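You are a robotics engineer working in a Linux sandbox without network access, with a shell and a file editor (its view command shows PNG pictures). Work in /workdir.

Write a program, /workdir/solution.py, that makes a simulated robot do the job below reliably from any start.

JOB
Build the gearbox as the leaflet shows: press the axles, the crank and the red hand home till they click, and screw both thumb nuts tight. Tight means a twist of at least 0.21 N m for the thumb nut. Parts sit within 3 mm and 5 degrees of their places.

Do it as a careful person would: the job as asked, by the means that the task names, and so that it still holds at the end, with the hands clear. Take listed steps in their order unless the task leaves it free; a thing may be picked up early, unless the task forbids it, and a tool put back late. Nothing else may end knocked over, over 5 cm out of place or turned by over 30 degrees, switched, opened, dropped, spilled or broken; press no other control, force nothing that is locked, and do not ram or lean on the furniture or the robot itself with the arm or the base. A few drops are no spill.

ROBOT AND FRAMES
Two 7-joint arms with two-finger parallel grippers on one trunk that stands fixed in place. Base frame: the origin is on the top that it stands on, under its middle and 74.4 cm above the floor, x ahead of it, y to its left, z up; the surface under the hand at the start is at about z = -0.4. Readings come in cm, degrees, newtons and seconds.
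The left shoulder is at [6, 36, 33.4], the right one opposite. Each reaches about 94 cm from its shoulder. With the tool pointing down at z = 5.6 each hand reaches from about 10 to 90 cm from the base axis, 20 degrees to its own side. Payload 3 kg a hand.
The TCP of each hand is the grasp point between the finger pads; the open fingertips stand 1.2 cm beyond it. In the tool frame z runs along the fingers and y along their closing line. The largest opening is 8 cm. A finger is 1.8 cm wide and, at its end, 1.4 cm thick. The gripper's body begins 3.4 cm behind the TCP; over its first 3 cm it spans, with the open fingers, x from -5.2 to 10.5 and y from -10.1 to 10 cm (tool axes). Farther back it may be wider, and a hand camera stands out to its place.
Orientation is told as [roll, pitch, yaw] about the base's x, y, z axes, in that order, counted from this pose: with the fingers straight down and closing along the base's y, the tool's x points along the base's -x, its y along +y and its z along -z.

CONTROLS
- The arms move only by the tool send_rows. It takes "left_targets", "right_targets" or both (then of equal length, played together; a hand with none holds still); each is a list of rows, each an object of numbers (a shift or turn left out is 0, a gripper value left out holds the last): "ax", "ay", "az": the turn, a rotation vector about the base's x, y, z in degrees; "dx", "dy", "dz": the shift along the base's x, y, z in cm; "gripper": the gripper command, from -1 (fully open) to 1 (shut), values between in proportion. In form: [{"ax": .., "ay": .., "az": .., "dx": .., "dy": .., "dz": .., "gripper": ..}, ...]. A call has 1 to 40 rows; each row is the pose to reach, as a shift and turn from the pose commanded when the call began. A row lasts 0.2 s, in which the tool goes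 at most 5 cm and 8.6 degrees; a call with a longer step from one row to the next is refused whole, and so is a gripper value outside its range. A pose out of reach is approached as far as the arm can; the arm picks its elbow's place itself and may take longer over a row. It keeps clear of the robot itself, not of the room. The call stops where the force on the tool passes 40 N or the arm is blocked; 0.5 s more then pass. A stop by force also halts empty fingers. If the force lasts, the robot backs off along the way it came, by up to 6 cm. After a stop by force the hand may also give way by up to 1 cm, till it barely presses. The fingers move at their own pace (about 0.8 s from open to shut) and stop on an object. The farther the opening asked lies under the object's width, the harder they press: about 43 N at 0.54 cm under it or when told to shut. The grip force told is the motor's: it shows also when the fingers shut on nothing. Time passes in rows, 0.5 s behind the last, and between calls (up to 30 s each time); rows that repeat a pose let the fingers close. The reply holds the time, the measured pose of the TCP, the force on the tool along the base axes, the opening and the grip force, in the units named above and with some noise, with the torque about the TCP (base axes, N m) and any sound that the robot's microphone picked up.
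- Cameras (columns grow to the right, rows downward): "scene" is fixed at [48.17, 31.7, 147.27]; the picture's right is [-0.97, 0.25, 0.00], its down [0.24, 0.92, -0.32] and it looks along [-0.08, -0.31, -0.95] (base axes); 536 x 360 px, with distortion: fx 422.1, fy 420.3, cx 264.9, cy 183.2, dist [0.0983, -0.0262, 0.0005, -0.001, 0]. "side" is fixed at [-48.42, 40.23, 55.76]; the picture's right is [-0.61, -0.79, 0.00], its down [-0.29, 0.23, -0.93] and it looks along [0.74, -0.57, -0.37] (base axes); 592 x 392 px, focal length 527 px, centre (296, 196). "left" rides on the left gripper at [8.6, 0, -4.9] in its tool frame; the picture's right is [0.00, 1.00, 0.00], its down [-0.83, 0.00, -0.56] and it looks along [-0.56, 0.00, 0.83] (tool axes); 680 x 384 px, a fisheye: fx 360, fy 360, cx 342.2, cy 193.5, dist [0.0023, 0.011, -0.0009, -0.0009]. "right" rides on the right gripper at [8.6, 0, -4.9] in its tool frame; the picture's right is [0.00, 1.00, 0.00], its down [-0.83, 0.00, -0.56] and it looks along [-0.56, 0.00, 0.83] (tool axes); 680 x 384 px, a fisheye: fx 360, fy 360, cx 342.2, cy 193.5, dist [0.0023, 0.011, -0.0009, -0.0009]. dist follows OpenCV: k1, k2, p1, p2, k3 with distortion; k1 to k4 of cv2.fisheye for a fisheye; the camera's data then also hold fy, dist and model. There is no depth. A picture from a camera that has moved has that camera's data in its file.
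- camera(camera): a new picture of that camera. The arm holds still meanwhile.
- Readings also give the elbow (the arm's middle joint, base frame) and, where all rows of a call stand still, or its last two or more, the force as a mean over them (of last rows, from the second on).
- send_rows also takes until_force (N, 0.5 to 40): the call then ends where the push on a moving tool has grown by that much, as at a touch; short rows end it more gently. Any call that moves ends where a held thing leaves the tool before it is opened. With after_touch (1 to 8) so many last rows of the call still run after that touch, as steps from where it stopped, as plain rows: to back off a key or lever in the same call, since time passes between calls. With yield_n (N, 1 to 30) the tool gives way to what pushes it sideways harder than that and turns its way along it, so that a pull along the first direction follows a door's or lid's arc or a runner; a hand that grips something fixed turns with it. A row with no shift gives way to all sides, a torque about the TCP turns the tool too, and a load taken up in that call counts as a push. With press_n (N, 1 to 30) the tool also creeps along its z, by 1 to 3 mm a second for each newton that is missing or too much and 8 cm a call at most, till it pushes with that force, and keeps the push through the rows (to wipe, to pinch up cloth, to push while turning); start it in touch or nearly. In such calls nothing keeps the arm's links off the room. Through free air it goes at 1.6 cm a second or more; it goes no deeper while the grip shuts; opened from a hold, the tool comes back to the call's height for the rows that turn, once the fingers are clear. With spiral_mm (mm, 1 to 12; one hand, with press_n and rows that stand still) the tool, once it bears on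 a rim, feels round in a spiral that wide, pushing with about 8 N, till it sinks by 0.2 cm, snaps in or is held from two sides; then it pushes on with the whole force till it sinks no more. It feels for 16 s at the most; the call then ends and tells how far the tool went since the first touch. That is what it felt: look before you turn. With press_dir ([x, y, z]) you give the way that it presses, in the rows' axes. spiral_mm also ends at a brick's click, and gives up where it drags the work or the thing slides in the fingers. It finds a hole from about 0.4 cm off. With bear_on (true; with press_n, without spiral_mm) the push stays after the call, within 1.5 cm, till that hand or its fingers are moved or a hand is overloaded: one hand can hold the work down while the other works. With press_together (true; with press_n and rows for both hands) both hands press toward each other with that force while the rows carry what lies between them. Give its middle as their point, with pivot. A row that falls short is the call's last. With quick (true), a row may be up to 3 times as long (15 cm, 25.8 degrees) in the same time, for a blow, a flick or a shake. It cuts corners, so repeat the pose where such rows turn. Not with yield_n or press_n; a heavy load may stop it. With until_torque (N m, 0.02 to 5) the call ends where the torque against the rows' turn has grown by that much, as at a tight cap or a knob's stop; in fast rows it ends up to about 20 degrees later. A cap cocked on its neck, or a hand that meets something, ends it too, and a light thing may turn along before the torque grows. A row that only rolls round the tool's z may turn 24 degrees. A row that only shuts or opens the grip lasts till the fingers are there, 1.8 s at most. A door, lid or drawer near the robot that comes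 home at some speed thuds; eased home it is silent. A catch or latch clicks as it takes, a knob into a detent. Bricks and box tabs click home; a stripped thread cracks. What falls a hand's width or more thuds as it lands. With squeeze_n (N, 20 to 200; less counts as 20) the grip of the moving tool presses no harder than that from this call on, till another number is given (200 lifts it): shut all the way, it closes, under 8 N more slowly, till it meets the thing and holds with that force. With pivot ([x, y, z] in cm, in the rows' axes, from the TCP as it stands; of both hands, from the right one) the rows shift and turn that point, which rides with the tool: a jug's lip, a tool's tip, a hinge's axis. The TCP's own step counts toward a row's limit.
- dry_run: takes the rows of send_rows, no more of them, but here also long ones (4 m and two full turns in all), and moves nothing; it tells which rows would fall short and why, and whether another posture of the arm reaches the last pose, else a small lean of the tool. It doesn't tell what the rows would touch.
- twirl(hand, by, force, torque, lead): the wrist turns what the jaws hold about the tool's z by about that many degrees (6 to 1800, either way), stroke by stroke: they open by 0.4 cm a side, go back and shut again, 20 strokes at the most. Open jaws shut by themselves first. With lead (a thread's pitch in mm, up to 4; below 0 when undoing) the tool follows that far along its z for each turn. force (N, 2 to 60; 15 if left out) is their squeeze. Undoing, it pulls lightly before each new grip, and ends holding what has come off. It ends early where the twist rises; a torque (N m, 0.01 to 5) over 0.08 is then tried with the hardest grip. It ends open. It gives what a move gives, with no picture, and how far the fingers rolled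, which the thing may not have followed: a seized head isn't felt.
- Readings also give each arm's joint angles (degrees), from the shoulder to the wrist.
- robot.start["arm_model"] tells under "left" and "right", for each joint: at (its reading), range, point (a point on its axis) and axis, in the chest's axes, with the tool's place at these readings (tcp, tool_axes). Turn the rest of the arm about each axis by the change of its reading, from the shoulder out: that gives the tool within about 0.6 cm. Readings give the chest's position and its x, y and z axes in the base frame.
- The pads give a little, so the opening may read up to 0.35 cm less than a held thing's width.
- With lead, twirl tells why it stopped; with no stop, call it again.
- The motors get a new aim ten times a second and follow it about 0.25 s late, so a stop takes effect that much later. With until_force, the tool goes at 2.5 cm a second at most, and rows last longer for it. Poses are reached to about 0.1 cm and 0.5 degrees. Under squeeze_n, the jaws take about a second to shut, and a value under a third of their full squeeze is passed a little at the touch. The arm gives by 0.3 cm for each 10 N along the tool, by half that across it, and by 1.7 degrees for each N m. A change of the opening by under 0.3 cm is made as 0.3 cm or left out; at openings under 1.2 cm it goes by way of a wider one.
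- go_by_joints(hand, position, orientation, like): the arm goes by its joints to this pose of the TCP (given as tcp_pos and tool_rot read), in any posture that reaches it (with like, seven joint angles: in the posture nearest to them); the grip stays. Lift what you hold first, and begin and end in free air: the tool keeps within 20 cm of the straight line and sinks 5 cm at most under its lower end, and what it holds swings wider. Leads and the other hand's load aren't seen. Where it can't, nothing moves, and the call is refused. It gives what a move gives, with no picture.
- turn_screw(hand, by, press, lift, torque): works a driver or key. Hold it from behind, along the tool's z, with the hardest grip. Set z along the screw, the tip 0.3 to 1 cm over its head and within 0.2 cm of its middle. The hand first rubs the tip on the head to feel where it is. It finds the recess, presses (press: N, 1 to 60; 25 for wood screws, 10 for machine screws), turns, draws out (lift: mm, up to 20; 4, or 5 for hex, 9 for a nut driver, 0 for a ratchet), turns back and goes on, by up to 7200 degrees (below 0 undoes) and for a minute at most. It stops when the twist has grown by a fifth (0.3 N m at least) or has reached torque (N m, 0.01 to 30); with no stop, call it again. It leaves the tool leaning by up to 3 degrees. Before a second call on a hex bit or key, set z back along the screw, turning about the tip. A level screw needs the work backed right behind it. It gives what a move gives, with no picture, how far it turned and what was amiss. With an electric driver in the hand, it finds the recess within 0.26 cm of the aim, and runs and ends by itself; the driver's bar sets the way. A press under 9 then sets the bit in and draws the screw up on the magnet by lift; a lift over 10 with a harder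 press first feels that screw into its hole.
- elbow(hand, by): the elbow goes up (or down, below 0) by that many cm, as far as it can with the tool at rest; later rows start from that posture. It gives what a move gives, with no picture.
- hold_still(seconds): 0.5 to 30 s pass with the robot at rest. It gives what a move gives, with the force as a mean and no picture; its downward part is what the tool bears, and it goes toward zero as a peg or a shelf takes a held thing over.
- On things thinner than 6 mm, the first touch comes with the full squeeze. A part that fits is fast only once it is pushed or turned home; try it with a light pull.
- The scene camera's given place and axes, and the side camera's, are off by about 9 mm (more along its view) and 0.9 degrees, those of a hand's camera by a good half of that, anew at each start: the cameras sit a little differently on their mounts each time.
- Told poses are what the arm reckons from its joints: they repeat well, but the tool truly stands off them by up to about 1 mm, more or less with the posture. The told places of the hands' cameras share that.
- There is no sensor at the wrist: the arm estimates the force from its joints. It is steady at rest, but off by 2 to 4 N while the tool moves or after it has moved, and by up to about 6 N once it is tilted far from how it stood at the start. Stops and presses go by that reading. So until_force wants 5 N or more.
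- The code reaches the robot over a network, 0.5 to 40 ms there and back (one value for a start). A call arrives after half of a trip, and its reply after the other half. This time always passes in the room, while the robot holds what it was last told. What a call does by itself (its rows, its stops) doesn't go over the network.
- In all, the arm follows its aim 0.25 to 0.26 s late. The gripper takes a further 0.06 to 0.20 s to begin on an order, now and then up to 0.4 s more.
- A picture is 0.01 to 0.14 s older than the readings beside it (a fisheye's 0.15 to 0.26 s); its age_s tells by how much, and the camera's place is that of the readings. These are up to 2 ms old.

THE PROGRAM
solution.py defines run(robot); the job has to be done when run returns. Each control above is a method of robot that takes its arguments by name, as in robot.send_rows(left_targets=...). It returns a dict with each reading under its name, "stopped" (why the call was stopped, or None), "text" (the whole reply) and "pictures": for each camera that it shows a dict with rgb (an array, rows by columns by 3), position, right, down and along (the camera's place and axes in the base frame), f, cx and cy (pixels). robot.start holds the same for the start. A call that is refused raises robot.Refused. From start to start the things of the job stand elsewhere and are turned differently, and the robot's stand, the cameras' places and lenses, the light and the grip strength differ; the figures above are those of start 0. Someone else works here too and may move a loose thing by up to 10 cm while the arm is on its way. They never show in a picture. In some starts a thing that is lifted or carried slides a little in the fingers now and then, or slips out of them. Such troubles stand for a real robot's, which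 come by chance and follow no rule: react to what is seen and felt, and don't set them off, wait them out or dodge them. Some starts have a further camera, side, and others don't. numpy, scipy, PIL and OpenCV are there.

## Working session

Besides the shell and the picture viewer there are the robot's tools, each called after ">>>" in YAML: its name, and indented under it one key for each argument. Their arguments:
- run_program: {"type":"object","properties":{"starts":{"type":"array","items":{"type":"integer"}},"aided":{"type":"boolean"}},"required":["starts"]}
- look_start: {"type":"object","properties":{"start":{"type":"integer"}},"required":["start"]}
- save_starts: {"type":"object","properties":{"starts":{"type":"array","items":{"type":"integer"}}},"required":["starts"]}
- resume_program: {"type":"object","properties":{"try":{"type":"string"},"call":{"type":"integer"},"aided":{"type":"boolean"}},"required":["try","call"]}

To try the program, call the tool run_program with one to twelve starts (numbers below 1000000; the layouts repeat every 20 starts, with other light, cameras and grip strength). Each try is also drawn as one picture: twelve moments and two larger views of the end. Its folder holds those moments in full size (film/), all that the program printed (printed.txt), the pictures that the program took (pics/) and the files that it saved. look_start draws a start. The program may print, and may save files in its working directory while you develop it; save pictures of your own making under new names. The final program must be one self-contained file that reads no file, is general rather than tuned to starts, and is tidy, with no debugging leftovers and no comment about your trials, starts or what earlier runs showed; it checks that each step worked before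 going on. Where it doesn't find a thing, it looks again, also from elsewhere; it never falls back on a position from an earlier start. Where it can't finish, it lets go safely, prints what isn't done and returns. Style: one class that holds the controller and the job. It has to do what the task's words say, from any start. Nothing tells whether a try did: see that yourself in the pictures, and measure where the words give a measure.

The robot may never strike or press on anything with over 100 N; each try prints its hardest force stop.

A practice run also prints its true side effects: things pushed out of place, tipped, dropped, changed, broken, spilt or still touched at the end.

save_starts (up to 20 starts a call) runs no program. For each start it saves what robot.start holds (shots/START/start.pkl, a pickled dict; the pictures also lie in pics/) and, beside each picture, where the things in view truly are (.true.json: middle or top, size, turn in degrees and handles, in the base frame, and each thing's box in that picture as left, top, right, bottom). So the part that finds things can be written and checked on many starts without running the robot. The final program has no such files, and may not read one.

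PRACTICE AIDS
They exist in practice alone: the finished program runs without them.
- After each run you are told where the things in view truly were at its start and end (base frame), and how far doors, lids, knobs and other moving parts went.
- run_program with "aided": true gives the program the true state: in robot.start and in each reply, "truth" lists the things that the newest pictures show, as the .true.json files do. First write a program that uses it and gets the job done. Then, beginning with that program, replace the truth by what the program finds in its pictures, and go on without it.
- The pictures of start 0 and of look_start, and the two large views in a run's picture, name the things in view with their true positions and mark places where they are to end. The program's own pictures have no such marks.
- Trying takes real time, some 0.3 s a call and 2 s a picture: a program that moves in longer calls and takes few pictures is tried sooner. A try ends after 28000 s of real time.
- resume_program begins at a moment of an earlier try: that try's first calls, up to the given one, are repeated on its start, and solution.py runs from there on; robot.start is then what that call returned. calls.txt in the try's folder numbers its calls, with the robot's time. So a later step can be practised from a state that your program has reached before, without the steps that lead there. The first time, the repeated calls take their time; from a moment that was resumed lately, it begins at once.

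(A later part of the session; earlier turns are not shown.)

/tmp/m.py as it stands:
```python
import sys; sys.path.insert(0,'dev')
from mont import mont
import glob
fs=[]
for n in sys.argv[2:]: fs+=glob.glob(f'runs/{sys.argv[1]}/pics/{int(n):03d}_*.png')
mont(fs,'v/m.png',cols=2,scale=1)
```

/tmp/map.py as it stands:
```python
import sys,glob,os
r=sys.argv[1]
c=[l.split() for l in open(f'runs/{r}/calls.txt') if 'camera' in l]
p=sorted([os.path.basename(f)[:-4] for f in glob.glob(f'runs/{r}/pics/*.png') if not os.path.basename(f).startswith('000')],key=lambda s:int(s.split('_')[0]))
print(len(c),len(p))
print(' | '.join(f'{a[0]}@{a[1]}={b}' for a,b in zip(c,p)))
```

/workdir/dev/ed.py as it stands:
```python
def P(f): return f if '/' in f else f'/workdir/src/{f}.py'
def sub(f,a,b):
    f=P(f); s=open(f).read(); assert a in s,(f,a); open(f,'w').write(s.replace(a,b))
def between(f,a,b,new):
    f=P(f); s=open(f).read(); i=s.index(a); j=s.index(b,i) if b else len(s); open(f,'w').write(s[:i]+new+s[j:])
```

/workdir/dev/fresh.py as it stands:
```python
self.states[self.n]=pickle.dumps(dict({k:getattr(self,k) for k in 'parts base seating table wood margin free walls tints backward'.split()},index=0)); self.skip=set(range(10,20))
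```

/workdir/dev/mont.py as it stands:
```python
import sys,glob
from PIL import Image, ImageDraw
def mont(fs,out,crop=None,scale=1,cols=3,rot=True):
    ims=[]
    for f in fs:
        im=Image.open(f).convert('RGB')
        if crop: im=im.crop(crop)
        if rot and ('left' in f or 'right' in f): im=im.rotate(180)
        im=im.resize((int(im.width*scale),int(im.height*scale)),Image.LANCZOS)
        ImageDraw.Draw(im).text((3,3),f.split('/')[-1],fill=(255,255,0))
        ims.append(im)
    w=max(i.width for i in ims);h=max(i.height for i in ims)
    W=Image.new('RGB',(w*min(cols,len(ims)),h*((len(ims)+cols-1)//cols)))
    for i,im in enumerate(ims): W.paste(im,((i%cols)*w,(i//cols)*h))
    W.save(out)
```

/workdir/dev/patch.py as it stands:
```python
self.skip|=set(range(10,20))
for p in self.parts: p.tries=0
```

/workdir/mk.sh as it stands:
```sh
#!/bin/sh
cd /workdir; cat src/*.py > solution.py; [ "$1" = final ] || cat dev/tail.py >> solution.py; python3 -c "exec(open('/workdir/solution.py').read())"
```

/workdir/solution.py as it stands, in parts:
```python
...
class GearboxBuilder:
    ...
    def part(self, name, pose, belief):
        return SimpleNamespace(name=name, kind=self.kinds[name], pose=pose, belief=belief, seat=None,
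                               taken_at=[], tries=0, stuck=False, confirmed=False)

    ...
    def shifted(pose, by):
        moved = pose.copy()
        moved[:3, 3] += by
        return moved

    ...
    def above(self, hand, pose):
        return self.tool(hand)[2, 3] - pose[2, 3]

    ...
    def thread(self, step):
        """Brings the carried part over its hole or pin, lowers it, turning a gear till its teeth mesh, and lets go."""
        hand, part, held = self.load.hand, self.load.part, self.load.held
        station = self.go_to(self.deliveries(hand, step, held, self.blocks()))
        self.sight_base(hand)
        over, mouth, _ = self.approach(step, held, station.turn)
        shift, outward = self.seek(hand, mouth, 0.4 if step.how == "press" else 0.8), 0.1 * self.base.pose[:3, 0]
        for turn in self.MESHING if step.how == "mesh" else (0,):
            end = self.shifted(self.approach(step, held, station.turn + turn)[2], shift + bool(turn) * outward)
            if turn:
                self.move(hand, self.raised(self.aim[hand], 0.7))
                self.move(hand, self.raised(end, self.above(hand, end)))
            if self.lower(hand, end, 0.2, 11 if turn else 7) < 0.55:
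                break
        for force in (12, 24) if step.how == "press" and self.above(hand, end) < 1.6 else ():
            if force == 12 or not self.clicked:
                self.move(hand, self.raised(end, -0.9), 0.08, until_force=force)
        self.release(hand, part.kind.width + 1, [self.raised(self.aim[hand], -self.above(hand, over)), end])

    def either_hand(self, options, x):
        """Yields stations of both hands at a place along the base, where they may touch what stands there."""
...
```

>>> resume_program:
  try: "066_start156"
  call: 355
  aided: true

```text
start 156: the program ran to its end; ended at 1026 s after 147 calls; force stops 0; side effects: none; picture: runs/068_start156/film.png
truly, at the start (base frame, cm): gearbox base middle [24.7, 6.3, 5.3], turned -94.0 degrees; short brass collar middle [7.5, -13.3, 0.4], turned -27.0 degrees; short brass collar middle [11.3, 2.0, 0.4], turned -143.0 degrees; medium brass collar middle [9.7, -23.2, 0.9], turned -51.0 degrees; tall brass collar middle [16.6, 4.3, 1.5], turned -160.0 degrees; input pinion middle [41.0, -2.6, 3.3], turned 31.0 degrees; double gear middle [-0.9, -15.1, 2.0], turned 85.0 degrees; double gear middle [49.3, 48.4, 1.5], turned 19.0 degrees; output gear middle [49.4, -16.6, 2.5], turned -151.0 degrees; pillar sleeve middle [47.6, 18.6, 2.6], turned 143.0 degrees; pillar sleeve middle [10.0, 10.6, 2.6], turned -95.0 degrees; wooden bridge middle [34.0, 8.9, 0.4], turned -93.0 degrees; scale ring middle [36.8, -19.7, 0.3], turned 72.0 degrees; steel axle middle [19.9, 43.5, 4.2], turned -171.0 degrees; steel axle middle [20.6, 39.5, 4.2], turned -171.0 degrees; steel axle middle [21.2, 35.6, 4.2], turned -171.0 degrees
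truly, at the end (base frame, cm): gearbox base middle [24.7, 6.3, 5.3], turned -94.0 degrees; short brass collar middle [25.3, 14.5, 2.4], turned -150.0 degrees; medium brass collar middle [24.5, 3.5, 2.9], turned -92.0 degrees; tall brass collar middle [24.0, -1.8, 3.5], turned -120.0 degrees; input pinion middle [25.3, 14.6, 6.3], turned 136.0 degrees; double gear middle [24.9, 9.0, 5.0], turned 138.0 degrees; double gear middle [49.3, 48.4, 1.5], turned 19.0 degrees; output gear middle [49.4, -16.6, 2.5], turned -151.0 degrees; pillar sleeve middle [47.6, 18.6, 2.6], turned 143.0 degrees; pillar sleeve middle [10.0, 10.6, 2.6], turned -95.0 degrees; wooden bridge middle [37.7, 9.4, 0.4], turned 87.0 degrees; scale ring middle [36.8, -19.7, 0.3], turned 72.0 degrees; steel axle middle [24.9, 9.0, 4.4], turned 116.0 degrees; steel axle middle [24.1, -1.9, 4.4], turned 175.0 degrees; steel axle middle [24.5, 3.6, 4.4], turned -109.0 degrees; steel axle middle [25.3, 14.5, 4.4], turned 177.0 degrees
```

```bash
cd /workdir; f=runs/068_start156/printed.txt; grep -v "^    #\|^part\|agree\|feel\|^The " $f | cut -c1-150; sed -E "s/\{'left hand out of reach, approached as far as the arm can': .row [0-9]+ /{/; s/ \[24.7, 6.3, 5.3\]//; s/ Tz [-0-9.]+//" $f | grep -v "^The" | sed -n '1,32p' | cut -c1-200; n=$(grep -n "  drag" $f | head -1 | cut -d: -f1);  sed -E "s/\{'left hand out of reach, approached as far as the arm can': .row [0-9]+ /{/; s/ \[24.7, 6.3, 5.3\]//; s/ Tz [-0-9.]+//" $f | sed -n "$n,$((n+22))p" | cut -c1-220
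```

```text
STEP 9 # 355 white gear -2.725 t 597.9 real 0 base [24.62  6.34 -0.06] -94.32
  pick white gear left [ -0.97 -14.96  -0.07] tilt 0 w 2.1 cost 2.88 [  55.   23.   41.  133.  -28.   32. -195.]
Setback: the fingers missed the white gear.
  located white gear [ -0.99 -15.23  -0.07] -> [ -0.95 -15.15  -0.07] up 1.0 belief 0.89
  pick white gear left [ -0.95 -15.15  -0.07] tilt 0 w 2.1 cost 2.19 [ 64.  21.  32. 134. -21.  31.  70.]
Setback: the arm did not get there.
  pick white gear left [ -0.95 -15.15  -0.07] tilt 0 w 2.1 cost 2.22 [  64.   21.   32.  134.  -21.   31. -110.]
Setback: the arm did not get there.
  pick white gear left [ -0.95 -15.15  -0.07] tilt 0 w 2.1 cost 2.57 [ 64.  21.  32. 134. -21.  31. -20.]
  drag white gear left [ 2.93 -0.66  0.  ] [  8.   3. -67.] [  2.97 -12.06   5.84] [ 92.  20.   1. 134.   0.  35.  27.]
Setback: no hand got at the white gear.
  located white gear [  1.98 -15.8   -0.07] -> [  1.79 -15.84  -0.07] up 1.0 belief 0.89
  pick white gear left [  1.79 -15.84  -0.07] tilt 0 w 2.1 cost 1.94 [ 83.  18.  11. 133.  -7.  29. -33.]
  picked: op 1.92 held [-0.03  0.    3.75]
END t 1025.8 real 393
                                                                                                                                                      
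STEP 9 # 355 white gear -2.725 t 597.9 real 0 base [24.62  6.34 -0.06] -94.32
  pick white gear left [ -0.97 -14.96  -0.07] tilt 0 w 2.1 cost 2.88 [  55.   23.   41.  133.  -28.   32. -195.]
    #356 l send  [25.57 52.43 69.3 ] [-0.1  9.8 40. ] F [ 0.2 -0.9  0.2] op 3.93 0.0   J [-38. -30.  -1.  90.  -0. 130.   1.]
    #357 r go_b  [ 54.35 -23.37  44.8 ] [ 0.8  5.1 23. ] F [ 1.1 -0.9 -0.6] op 0.0 17.4   J [ 16.  -8.  -1. 110.  -0.  84.  -8.]
    #358 r go_b  [ 25.64 -52.41  69.33] [ -0.1  10.1 -40. ] F [-0.1  1.2  0.8] op 0.0 16.8   J [-38. -30.  -1.  90.  -0. 130.   1.]
    #359 l go_b  [53.57 22.13 40.36] [ -10.    20.1 -110.2] F [-2.5 -1.4 -1.6] op 3.93 0.1   J [ -4.  -6.  26. 113. -17.  83. -82.]
    #360 l go_b  [ 10.03 -13.87  14.81] [-3.8  0.6 84.4] F [-0.4 -1.2  0.4] op 3.93 0.1   J [  25.   19.   60.  136.  -35.   37. -164.]
    #360 REFUSED go_by_joints it found no way there; nothing moved
    #361 l send  [ -0.66 -14.94  10.81] [-0.2 -0.2 48.5] F [ 1.6 -0.1 -1. ] op 3.93 0.0  {(row 32: the arm would meet the robot's body; short by 0.4 cm and 1.0 degrees)"} J [  20.   68.   80.  128.  -
    #363 look ([-0.9, -15.1, 2.0], 85.0, 0, [-0.1, 4.2])
  agree pick 0.86
    #364 l send {'until_force': 20} [ -0.67 -14.96  10.72] [-0.2 -0.2 48.5] F [ 1.5  0.  -1. ] op 3.93 0.1  {(row 1: the arm would meet the robot's body; short by 1.9 cm and 0.0 degrees)"} J [  20.   
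    #365 l send  [ -0.67 -14.96  10.73] [-0.2 -0.2 48.5] F [ 1.6  0.1 -1. ] op 3.93 0.0   J [  20.   68.   80.  128.  -79.   69. -167.]
    #366 l send  [ -0.67 -14.96  10.73] [-0.2 -0.2 48.5] F [ 1.5 -0.1 -1. ] op 3.93 0.1  {(row 1: the arm would meet the robot's body; short by 1.4 cm and 0.0 degrees)"} J [  20.   68.   80.  128.  -7
    #367 l send  [ -0.97 -15.23  10.61] [ 0.1  0.3 47.5] F [ 1.4 -1.1 -1.6] op 3.93 0.1   J [  20.   74.   82.  127.  -82.   74. -168.]
Setback: the fingers missed the white gear.
    #368 l send  [ -0.96 -15.23  10.62] [ 0.1  0.3 47.5] F [ 1.4 -1.1 -1.6] op 8.01 0.1   J [  20.   74.   82.  128.  -82.   74. -168.]
    #369 l go_b  [11.14 -3.48 23.4 ] [  1.2 -29.1 120.5] F [ 0.8 -1.2 -0.6] op 8.01 0.1   J [  -8.   62.   96.  131.  -39.   90. -121.]
    #370 l go_b  [25.11 13.9  27.76] [ -65.8    7.1 -123.4] F [-0.6 -1.8 -2.8] op 8.01 0.1   J [-26.  12.  71. 129.   3. 112. -68.]
    #371 l go_b  [36.4   9.24 14.69] [ -22.4   -8.9 -147.6] F [-0.4 -1.4 -2.1] op 8.01 0.0   J [  42.    7.   -2.  138.    2.   59. -110.]
    #371 REFUSED go_by_joints it found no way there; nothing moved
    #372 l send  [  5.05 -13.8   18.41] [ -8.6   6.9 130.5] F [ 1.5 -0.2 -0.8] op 8.01 0.0   J [  16.   29.   80.  133.  -51.   56. -100.]
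    #373 l send  [  2.88 -16.64  15.92] [ -0.2   0.  160.2] F [ 0.   0.4 -0.4] op 8.01 0.1   J [ 24.  34.  70. 129. -45.  48. -76.]
    #375 look ([-0.9, -15.1, 2.0], 85.0, 0, [-0.1, 4.2])
    #376 l go_b  [14.96 -9.71 26.33] [  12.5   -6.3 -118.3] F [-1.1 -0.5  0.4] op 8.01 0.0   J [ 73. -14.   7. 149.  -8.  32. -32.]
    #376 REFUSED go_by_joints it found no way there; nothing moved
    #377 l send  [  4.3  -11.76  24.51] [   2.7   -1.6 -119.1] F [ 1.1 -0.3  0.6] op 8.01 0.0  {(row 21: the arm would meet the robot's body; short by 0.5 cm and 0.0 degrees)"} J [163. -18. -70. 139. 
    #378 l send  [15.01 -9.69 26.2 ] [  12.4   -6.5 -118.4] F [ 1.   0.6 -0.4] op 8.01 0.0   J [132. -21. -52. 147. -37.  39. -11.]
    #379 l go_b  [49.61 28.86 49.19] [  7.2   0.1 -28.9] F [-0.9 -1.5  1. ] op 8.01 0.0   J [ 46. -26. -27. 119. -19.  84.  -5.]
    #380 l go_b  [25.54 52.4  69.29] [ 0.  10.  40.1] F [ 1.7 -1.4 -0.7] op 8.01 0.0   J [-39. -30.  -1.  90.  -0. 130.   1.]
    #381 r send  [ 25.63 -52.41  69.32] [ -0.1  10.1 -40. ] F [0.2 0.5 0.6] op 8.01 0.1   J [-38. -30.  -1.  90.  -0. 130.   1.]
    #382 r go_b  [ 30.57 -19.5   47.49] [ 1.6 17.5 22.4] F [ 2.8 -0.1  0.3] op 8.01 0.2   J [ 33. -36.  -2. 129.   4. 104.  10.]
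  drag white gear left [ 2.93 -0.66  0.  ] [  8.   3. -67.] [  2.97 -12.06   5.84] [ 92.  20.   1. 134.   0.  35.  27.]
    #417 l send  [25.57 52.39 69.29] [ 0.1 10.1 40.2] F [ 2.1 -1.   0.6] op 8.01 0.1   J [-39. -30.  -1.  90.  -0. 130.   1.]
    #418 l go_b  [52.34 24.95 43.73] [17.8  5.7 -8.8] F [-0.4 -0.6  1.8] op 8.01 0.0   J [ 17. -10.   3. 114. -16.  85.  13.]
    #419 l go_b  [ 18.36 -10.11  14.  ] [ 19.8   4.  -79.4] F [ 0.7 -0.2  0.5] op 8.01 0.0   J [ 73.  10.   7. 138. -33.  41.  26.]
    #419 REFUSED go_by_joints it found no way there; nothing moved
    #420 l send  [  4.03 -15.8   17.16] [  8.6  -4.2 -74.4] F [ 1.6 -0.4  0.4] op 8.01 0.1   J [ 21.  32.  75. 130. -54.  54.  58.]
    #421 l send  [  2.95 -12.28   7.82] [  3.6   7.6 -66.7] F [ 0.1 -0.1 -1. ] op 8.01 0.0   J [ 28.  44.  63. 130. -53.  51.  62.]
    #422 l send  [  2.92 -12.08   6.27] [  3.4   8.  -66.4] F [-0.6  0.9  1. ] op 8.01 0.0   J [ 30.  45.  60. 130. -55.  50.  63.]
    #423 l send {'until_force': 7} [  2.93 -12.15   5.81] [  3.2   7.9 -66.5] F [-0.8  0.6  1.5] op 8.01 0.1 the force on the tool changed by as much as was asked  J [ 30.  45.  60. 130. -55.  50.  63.]
    #424 l send  [  3.01 -12.04   6.06] [  3.4   7.9 -66.4] F [0.7 0.8 0.5] op 8.01 0.1   J [ 30.  45.  60. 130. -55.  50.  63.]
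    #425 l send {'until_force': 7} [  2.9  -12.13   5.82] [  3.2   7.9 -66.5] F [0.5 1.1 1.7] op 8.01 0.2 the force on the tool changed by as much as was asked  J [ 30.  45.  60. 130. -55.  49.  63.]
    #426 l send  [  2.94 -12.13   5.76] [  2.7   7.8 -66.6] F [0.3 2.6 7.8] op 7.96 0.0   J [ 30.  45.  60. 130. -55.  49.  63.]
    #427 l send {'until_force': 30} [  5.72 -12.79   5.73] [  2.5   7.9 -66.8] F [-3.   2.2  9.6] op 8.01 0.1   J [ 28.  45.  59. 129. -55.  49.  59.]
    #428 l send  [  5.79 -12.8    5.74] [  2.5   7.9 -66.8] F [-3.1  0.3  7. ] op 8.01 0.0   J [ 28.  45.  59. 129. -55.  49.  59.]
    #429 l send  [  5.86 -12.72   6.67] [  3.3   7.9 -66.5] F [-0.1  0.2 -1.2] op 8.01 0.0   J [ 27.  44.  60. 129. -53.  50.  59.]
    #430 l send  [  5.94 -12.97   8.16] [  3.4   7.9 -66.4] F [-0.9 -2.2 -1.6] op 8.01 0.1   J [ 26.  43.  62. 129. -51.  51.  58.]
Setback: no hand got at the white gear.
    #430 REFUSED go_by_joints it found no way there; nothing moved
    #431 l send  [ -0.55 -19.17  19.55] [ -1.3 -11.3 -61.1] F [ 1.5 -0.4  1. ] op 8.01 0.1   J [ 21.  44.  81. 127. -66.  54.  80.]
    #432 l send  [ 10.96 -12.82  14.58] [ 10.9   0.7 -80.7] F [-0.1 -0.2  1.3] op 8.01 0.0   J [  9.  45.  79. 133. -66.  63.  50.]
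    #433 l send  [ 14.95 -10.89  15.19] [ 11.2   3.9 -85.2] F [-0.3  1.2  1.6] op 8.01 0.1   J [  2.  45.  82. 134. -65.  66.  41.]
    #434 l send  [23.91 -5.38 20.17] [  6.    3.  -99.4] F [ 0.  -0.6  1.2] op 8.01 0.0   J [-25.  51.  96. 140. -64.  68.  13.]
    #435 l send  [25.94 -3.44 22.25] [   3.1   -0.8 -104.6] F [ 0.8 -1.8 -1.7] op 8.01 0.0   J [-34.  56. 101. 143. -64.  69.   3.]
```

```bash
cd /workdir && sed -i 's/range(10,20)/range(2,20)/' dev/fresh.py && ./mk.sh && python3 /tmp/map.py 065_start162 | cut -c1-1300
```

```text
95 95
2@1.3=002_left | 4@2.6=004_right | 7@6.4=008_left | 10@10.5=012_right | 13@14.5=015_left | 16@17.4=019_left | 19@20.3=022_left | 22@23.5=026_left | 25@26.4=029_left | 28@29.7=033_left | 31@32.5=036_left | 34@35.7=040_left | 39@43.5=046_right | 42@46.4=050_right | 45@49.3=053_right | 48@52.5=057_right | 51@55.4=060_right | 54@58.7=064_right | 57@61.6=067_right | 60@64.7=071_right | 63@71.6=075_right | 66@75.8=079_right | 69@80.0=082_right | 72@84.1=086_right | 78@106.9=096_left | 84@132.0=105_left | 89@144.2=113_left | 99@174.8=125_left | 107@187.4=134_left | 120@209.2=149_left | 129@227.0=161_left | 150@263.9=185_left | 154@268.6=190_left | 157@278.4=194_left | 162@298.9=201_left | 167@318.4=208_left | 183@343.4=226_left | 193@358.1=236_left | 205@378.9=249_left | 216@409.6=263_left | 229@434.2=277_right | 238@446.3=286_right | 241@450.5=289_right | 244@454.6=293_right | 248@459.7=297_right | 257@471.8=306_right | 265@486.7=315_right | 269@493.3=319_right | 278@504.8=329_right | 286@519.7=337_right | 290@525.1=341_right | 298@535.9=350_right | 306@552.0=358_right | 310@558.1=362_right | 319@570.9=372_right | 327@587.8=380_right | 333@599.6=387_left | 342@611.1=396_left | 352@628.9=407_left | 363@650.1=418_right | 386@689.6=442_left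 | 396@710.9=454_left | 444@784.6=505_left | 454@
```

>>> run_program:
  starts: [162]
  aided: true

```text
start 162: the program ran to its end; ended at 242 s after 140 calls; force stops 0; side effects: none; picture: runs/069_start162/film.png
truly, at the start (base frame, cm): gearbox base middle [26.7, -31.2, 5.3], turned -109.0 degrees; short brass collar middle [44.2, -45.8, 0.4], turned 85.0 degrees; short brass collar middle [59.0, -52.9, 0.4], turned 158.0 degrees; medium brass collar middle [45.0, -41.4, 0.9], turned 14.0 degrees; tall brass collar middle [32.8, -62.7, 1.5], turned -60.0 degrees; input pinion middle [26.9, -0.8, 3.3], turned 46.0 degrees; double gear middle [18.7, -63.2, 2.0], turned 48.0 degrees; double gear middle [47.4, 5.2, 1.5], turned 88.0 degrees; output gear middle [38.6, -76.9, 2.5], turned -134.0 degrees; pillar sleeve middle [52.7, -34.0, 2.6], turned -114.0 degrees; pillar sleeve middle [46.6, -56.4, 2.6], turned 135.0 degrees; wooden bridge middle [42.8, -21.9, 0.4], turned -91.0 degrees; scale ring middle [34.9, -54.0, 0.3], turned 145.0 degrees; steel axle middle [17.5, 1.5, 4.2], turned -176.0 degrees; steel axle middle [17.8, -2.5, 4.2], turned -176.0 degrees; steel axle middle [18.0, -6.5, 4.2], turned -176.0 degrees
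truly, at the end (base frame, cm): gearbox base middle [26.7, -31.2, 5.3], turned -109.0 degrees; short brass collar middle [44.2, -45.8, 0.4], turned 85.0 degrees; short brass collar middle [59.0, -52.9, 0.4], turned 158.0 degrees; medium brass collar middle [45.0, -41.4, 0.9], turned 14.0 degrees; tall brass collar middle [32.8, -62.7, 1.5], turned -60.0 degrees; input pinion middle [26.9, -0.8, 3.3], turned 46.0 degrees; double gear middle [18.7, -63.2, 2.0], turned 48.0 degrees; double gear middle [47.4, 5.2, 1.5], turned 88.0 degrees; output gear middle [38.6, -76.9, 2.5], turned -134.0 degrees; pillar sleeve middle [52.7, -34.0, 2.6], turned -114.0 degrees; pillar sleeve middle [46.6, -56.4, 2.6], turned 135.0 degrees; wooden bridge middle [42.8, -21.9, 0.4], turned -91.0 degrees; scale ring middle [34.9, -54.0, 0.3], turned 145.0 degrees; steel axle middle [17.5, 1.5, 4.2], turned -176.0 degrees; steel axle middle [17.8, -2.5, 4.2], turned -176.0 degrees; steel axle middle [27.6, -28.7, 4.4], turned -126.0 degrees
```

```bash
cd /workdir && sed -n 118,170p runs/065_start162/calls.txt | awk '{printf "%s:%s:%s | ", $1,$2,substr($4,1,4)}'; echo; f=runs/069_start162/printed.txt; n=$(grep -n "^STEP 1" $f | head -1 | cut -d: -f1); sed -n "$n,$((n+30))p" $f | sed -E 's/ Tz [-0-9.]+//; s/the force on the tool changed by as much as was asked/TOUCH/' | cut -c1-190; python3 /tmp/m.py 065_start162 149 161 185 190 194 201 208 226
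```

```text
118:208.0:go_b | 119:209.2:hold | 120:209.2:came | 121:211.4:send | 122:213.7:send | 123:214.9:send | 124:217.0:send | 125:217.9:send | 126:220.0:go_b | 127:225.7:send | 128:226.9:hold | 129:227.0:came | 130:227.8:send | 131:229.5:send | 132:232.4:send | 133:233.2:send | 134:235.2:send | 135:236.0:send | 136:236.7:send | 137:238.9:send | 138:239.6:send | 139:241.5:send | 140:242.3:send | 141:243.0:send | 142:247.2:send | 143:248.3:send | 144:251.5:send | 145:252.4:send | 146:253.6:send | 147:254.8:send | 148:262.7:send | 149:263.9:hold | 150:263.9:came | 151:265.6:send | 152:267.3:go_b | 153:268.5:hold | 154:268.6:came | 155:277.1:send | 156:278.4:hold | 157:278.4:came | 158:287.1:send | 159:295.7:send | 160:297.6:send | 161:298.8:hold | 162:298.9:came | 163:306.2:send | 164:309.0:go_b | 165:317.2:send | 166:318.4:hold | 167:318.4:came | 168:320.8:send | 169:324.2:send | 170:325.0:send | 
STEP 1 # 114 axle -2.725 t 198.7 real 150 base [ 26.69 -31.2   -0.03] -109.42
  pick axle left [18.1  -6.52  0.46] tilt 0 w 0.8 cost 0.38 [  74.    1.   -0.  148.    0.   30. -162.]
    #115 l send  [ 29.46 -23.44  11.12] [  -0.2   -0.2 -109.1] F [ 1.2 -0.6  1.6] op 2.6 0.1   J [ 66.  32.   3. 107.  -2.  40. -39.] [26.7, -31.2, 5.3]
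    #116 l go_b  [18.05 -6.48 15.11] [  0.1   0.1 123.5] F [-0.8  1.5  1.9] op 2.6 0.0   J [  69.    1.    5.  149.    0.   30. -162.] [26.7, -31.2, 5.3]
    #118 look ([18.0, -6.5, 4.2], -176.0, 0, [0.5, 8.0])
  agree pick 0.95
    #119 l send {'until_force': 20} [18.03 -6.52 11.11] [  0.1   0.  123.6] F [-0.5  0.5  1.4] op 2.6 0.1   J [  69.    8.    5.  149.   -2.   24. -161.] [26.7, -31.2, 5.3]
    #120 l send {'until_force': 10} [18.05 -6.5   6.62] [  0.1   0.  123.6] F [0.4 1.3 1.3] op 2.6 0.1   J [  72.   15.    2.  148.   -1.   17. -161.] [26.7, -31.2, 5.3]
    #121 l send {'squeeze_n': 200} [18.04 -6.5   6.62] [  0.1   0.  123.6] F [0.2 1.4 1.3] op 0.8 43.3   J [  72.   15.    2.  148.   -1.   17. -161.] [26.7, -31.2, 5.3]
    #122 l send  [18.   -6.48 11.17] [  0.1   0.  123.6] F [0.6 0.5 0.5] op 0.8 43.3   J [  71.    8.    3.  149.   -1.   24. -162.] [26.7, -31.2, 5.3]
    #123 l send  [18.05 -6.54 15.17] [  0.1   0.1 123.6] F [-0.5  1.4  0.6] op 0.8 42.8   J [  70.    1.    4.  149.    0.   30. -162.] [26.7, -31.2, 5.3]
  picked: op 0.8 held [0.03 0.   6.16]
    #124 l go_b  [ 23.22 -15.61  17.82] [  0.1   0.3 175.3] F [-0.3  0.7 -0.7] op 0.8 42.8   J [  70.   12.    1.  128.   -1.   40. -112.] [26.7, -31.2, 5.3]
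    #124 REFUSED go_by_joints it found no way there; nothing moved
    #125 l send  [ 27.55 -28.6   11.14] [  0.1   0.3 175.8] F [ 0.6  1.5 -1.2] op 0.8 42.9   J [ 50.  42.  26.  95. -23.  48. -99.] [26.7, -31.2, 5.3]
    #127 look ([27.5, -28.6, 8.7], -125.0, 0, [5.0, 12.5])
    #127 support 0.93
    #128 l send  [ 27.54 -28.6   11.12] [  0.1   0.3 175.8] F [ 0.9  1.5 -1.2] op 0.8 43.3   J [ 50.  42.  26.  95. -23.  48. -99.] [26.7, -31.2, 5.3]
    #129 l send {'until_force': 7} [ 27.49 -28.62   9.33] [  0.1   0.3 175.8] F [-0.6  0.8  2. ] op 0.8 42.6   J [ 50.  44.  25.  95. -24.  46. -98.] [26.7, -31.2, 5.3]
    #130 l send {'until_force': 7} [ 27.58 -28.62   7.53] [  0.1   0.3 175.8] F [0.3 2.4 3.5] op 0.8 43.0   J [ 51.  46.  24.  94. -25.  45. -98.] [26.7, -31.2, 5.3]
    #131 l send {'until_force': 7} [ 27.54 -28.65   7.28] [  0.1   0.4 175.8] F [0.8 3.  8.6] op 0.8 43.3   J [ 51.  46.  24.  94. -25.  45. -98.] [26.7, -31.2, 5.3]
    #132 l send {'until_force': 12} [ 27.59 -28.7    6.86] [  0.2   0.1 175.8] F [ 0.9  3.5 18.1] op 0.8 43.1  {'heard': 'snap'} J [ 51.  47.  24.  94. -25.  44. -98.] [26.7, -31.2, 5.3]
    #133 l send  [ 27.59 -28.69   6.84] [  0.1   0.  175.8] F [1.2 0.3 1.8] op 1.78 0.1   J [ 50.  47.  24.  94. -25.  45. -98.] [26.7, -31.2, 5.3]
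    #134 l send  [ 27.53 -28.6   10.24] [  0.    0.  175.8] F [0.1 1.9 2.3] op 1.78 0.0   J [ 49.  43.  26.  95. -24.  47. -99.] [26.7, -31.2, 5.3]
The axle has clicked home.
The axle has clicked home.
The axle has clicked home.
The short collar has clicked home.
The short collar has clicked home.
The medium collar has clicked home.
The tall collar has clicked home.
```

View /workdir/v/m.png

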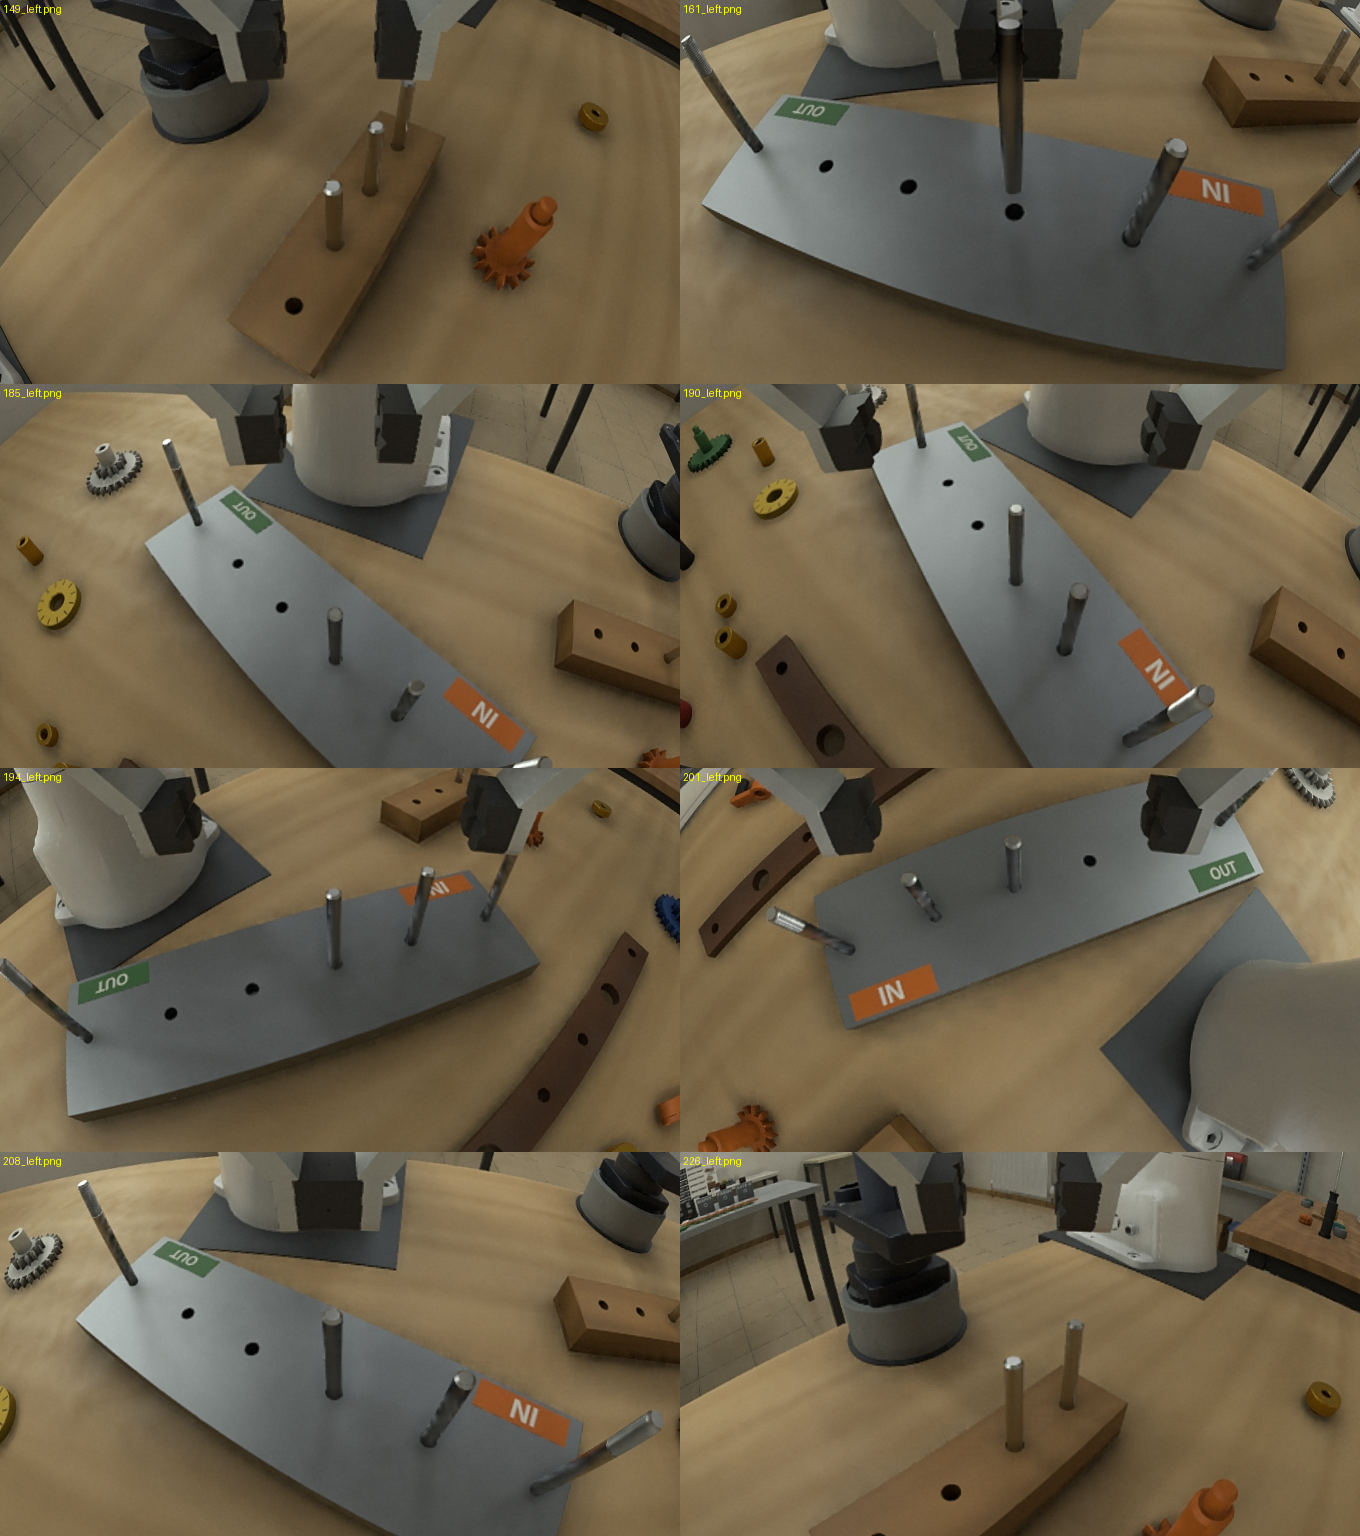

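```bash
cd /workdir && python3 - <<'E'
import sys; sys.path.insert(0,'dev')
from ed import *
sub('60_handle','''-self.above(hand, over)), end])
''','''-self.above(hand, over)), end])
        part.pose = self.shifted(part.pose, -shift)
''')
E
./mk.sh final && rm -rf /tmp/src_070 && cp -r src /tmp/src_070 && awk 'length>120' solution.py | wc -l; grep -c "^class \|^def " solution.py; grep -n "open(\|pickle\|truth\|import " solution.py; python3 -m pyflakes solution.py 2>&1 | head -3; diff /tmp/solution_065.py solution.py
```

```text
0
2
6:import re
7:from contextlib import suppress
8:from functools import partial
9:from heapq import merge
10:from itertools import islice, product
11:from types import SimpleNamespace
13:import cv2
14:import numpy as np
15:from scipy.sparse.csgraph import dijkstra
16:from scipy.spatial import ConvexHull
17:from scipy.spatial.transform import Rotation
python3.13: No module named pyflakes
582c582
<                                taken_at=[], stuck=False, confirmed=False)
---
>                                taken_at=[], tries=0, stuck=False, confirmed=False)
1001c1001,1004
<         """Takes an arm to a posture through free air; tells whether it got there."""
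---
>         """Takes an arm to a posture through free air; tells whether it got there.
> 
>         From a move that falls short, the tool goes back along the path that was checked.
>         """
1008c1011,1013
<                 self.swing(hand, self.joints(hand), before)
---
>                 line = np.linspace(start, end, 200)
>                 off = np.abs(self.frames(hand, line)[:, -1] - self.tool(hand)).sum((1, 2))
>                 self.swing(hand, line[off.argmin()], start)
1030c1035,1037
<         return all(self.follow(hand, tools[first:first + 40]) for first in range(1, len(tools), 40))
---
>         with suppress(self.robot.Refused):
>             return all(self.follow(hand, tools[first:first + 40]) for first in range(1, len(tools), 40))
>         return False
1558c1565
<         """Looks at a part from close by, takes it and lifts it."""
---
>         """Looks at a part from close by, takes it and lifts it; one that was often tried in vain is dragged instead."""
1560a1568,1570
>         part.tries += 1
>         if part.tries % 4 == 0 and self.drag(part):
>             raise self.Setback(f"no hand got at the {part.name}", part)
1580c1590
<         held[1, 3] = pickup.held[1, 3]
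---
>         held[1, 3], part.tries = pickup.held[1, 3], 0
1630a1641,1642
>         if self.holders_of(part.pose) or any(self.on_pin(part.pose, step) for step in self.steps):
>             return False
1701a1714
>         part.pose = self.shifted(part.pose, -shift)
```

```bash
cd /workdir; ls; wc -l solution.py; cat mk.sh; cat /tmp/ends.py; ls runs | tail -5; python -c "import ast;ast.parse(open('solution.py').read());print('ok')"; grep -n "truth\|open(\|imwrite\|pickle" solution.py | head
```

```text
data
dev
mk.sh
pics
runs
shots
solution.py
src
start0
v
1907 solution.py
#!/bin/sh
cd /workdir; cat src/*.py > solution.py; [ "$1" = final ] || cat dev/tail.py >> solution.py; python3 -c "exec(open('/workdir/solution.py').read())"
from PIL import Image, ImageDraw
import glob
ss=[125,126,127,128,130,132,140,141,142,143,144]
ims=[]
for s in ss:
    f=sorted(glob.glob(f'runs/060_start{s}/film/*.png'))[-1]
    im=Image.open(f).convert('RGB'); print(im.size)
    im=im.resize((536,360))
    ImageDraw.Draw(im).text((3,3),str(s),fill=(255,255,0))
    ims.append(im)
W=Image.new('RGB',(536*3,360*4))
for i,im in enumerate(ims): W.paste(im,((i%3)*536,(i//3)*360))
W.save('v/ends060.png')
065_start162
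066_start156
067_start156
068_start156
069_start162
ok
```

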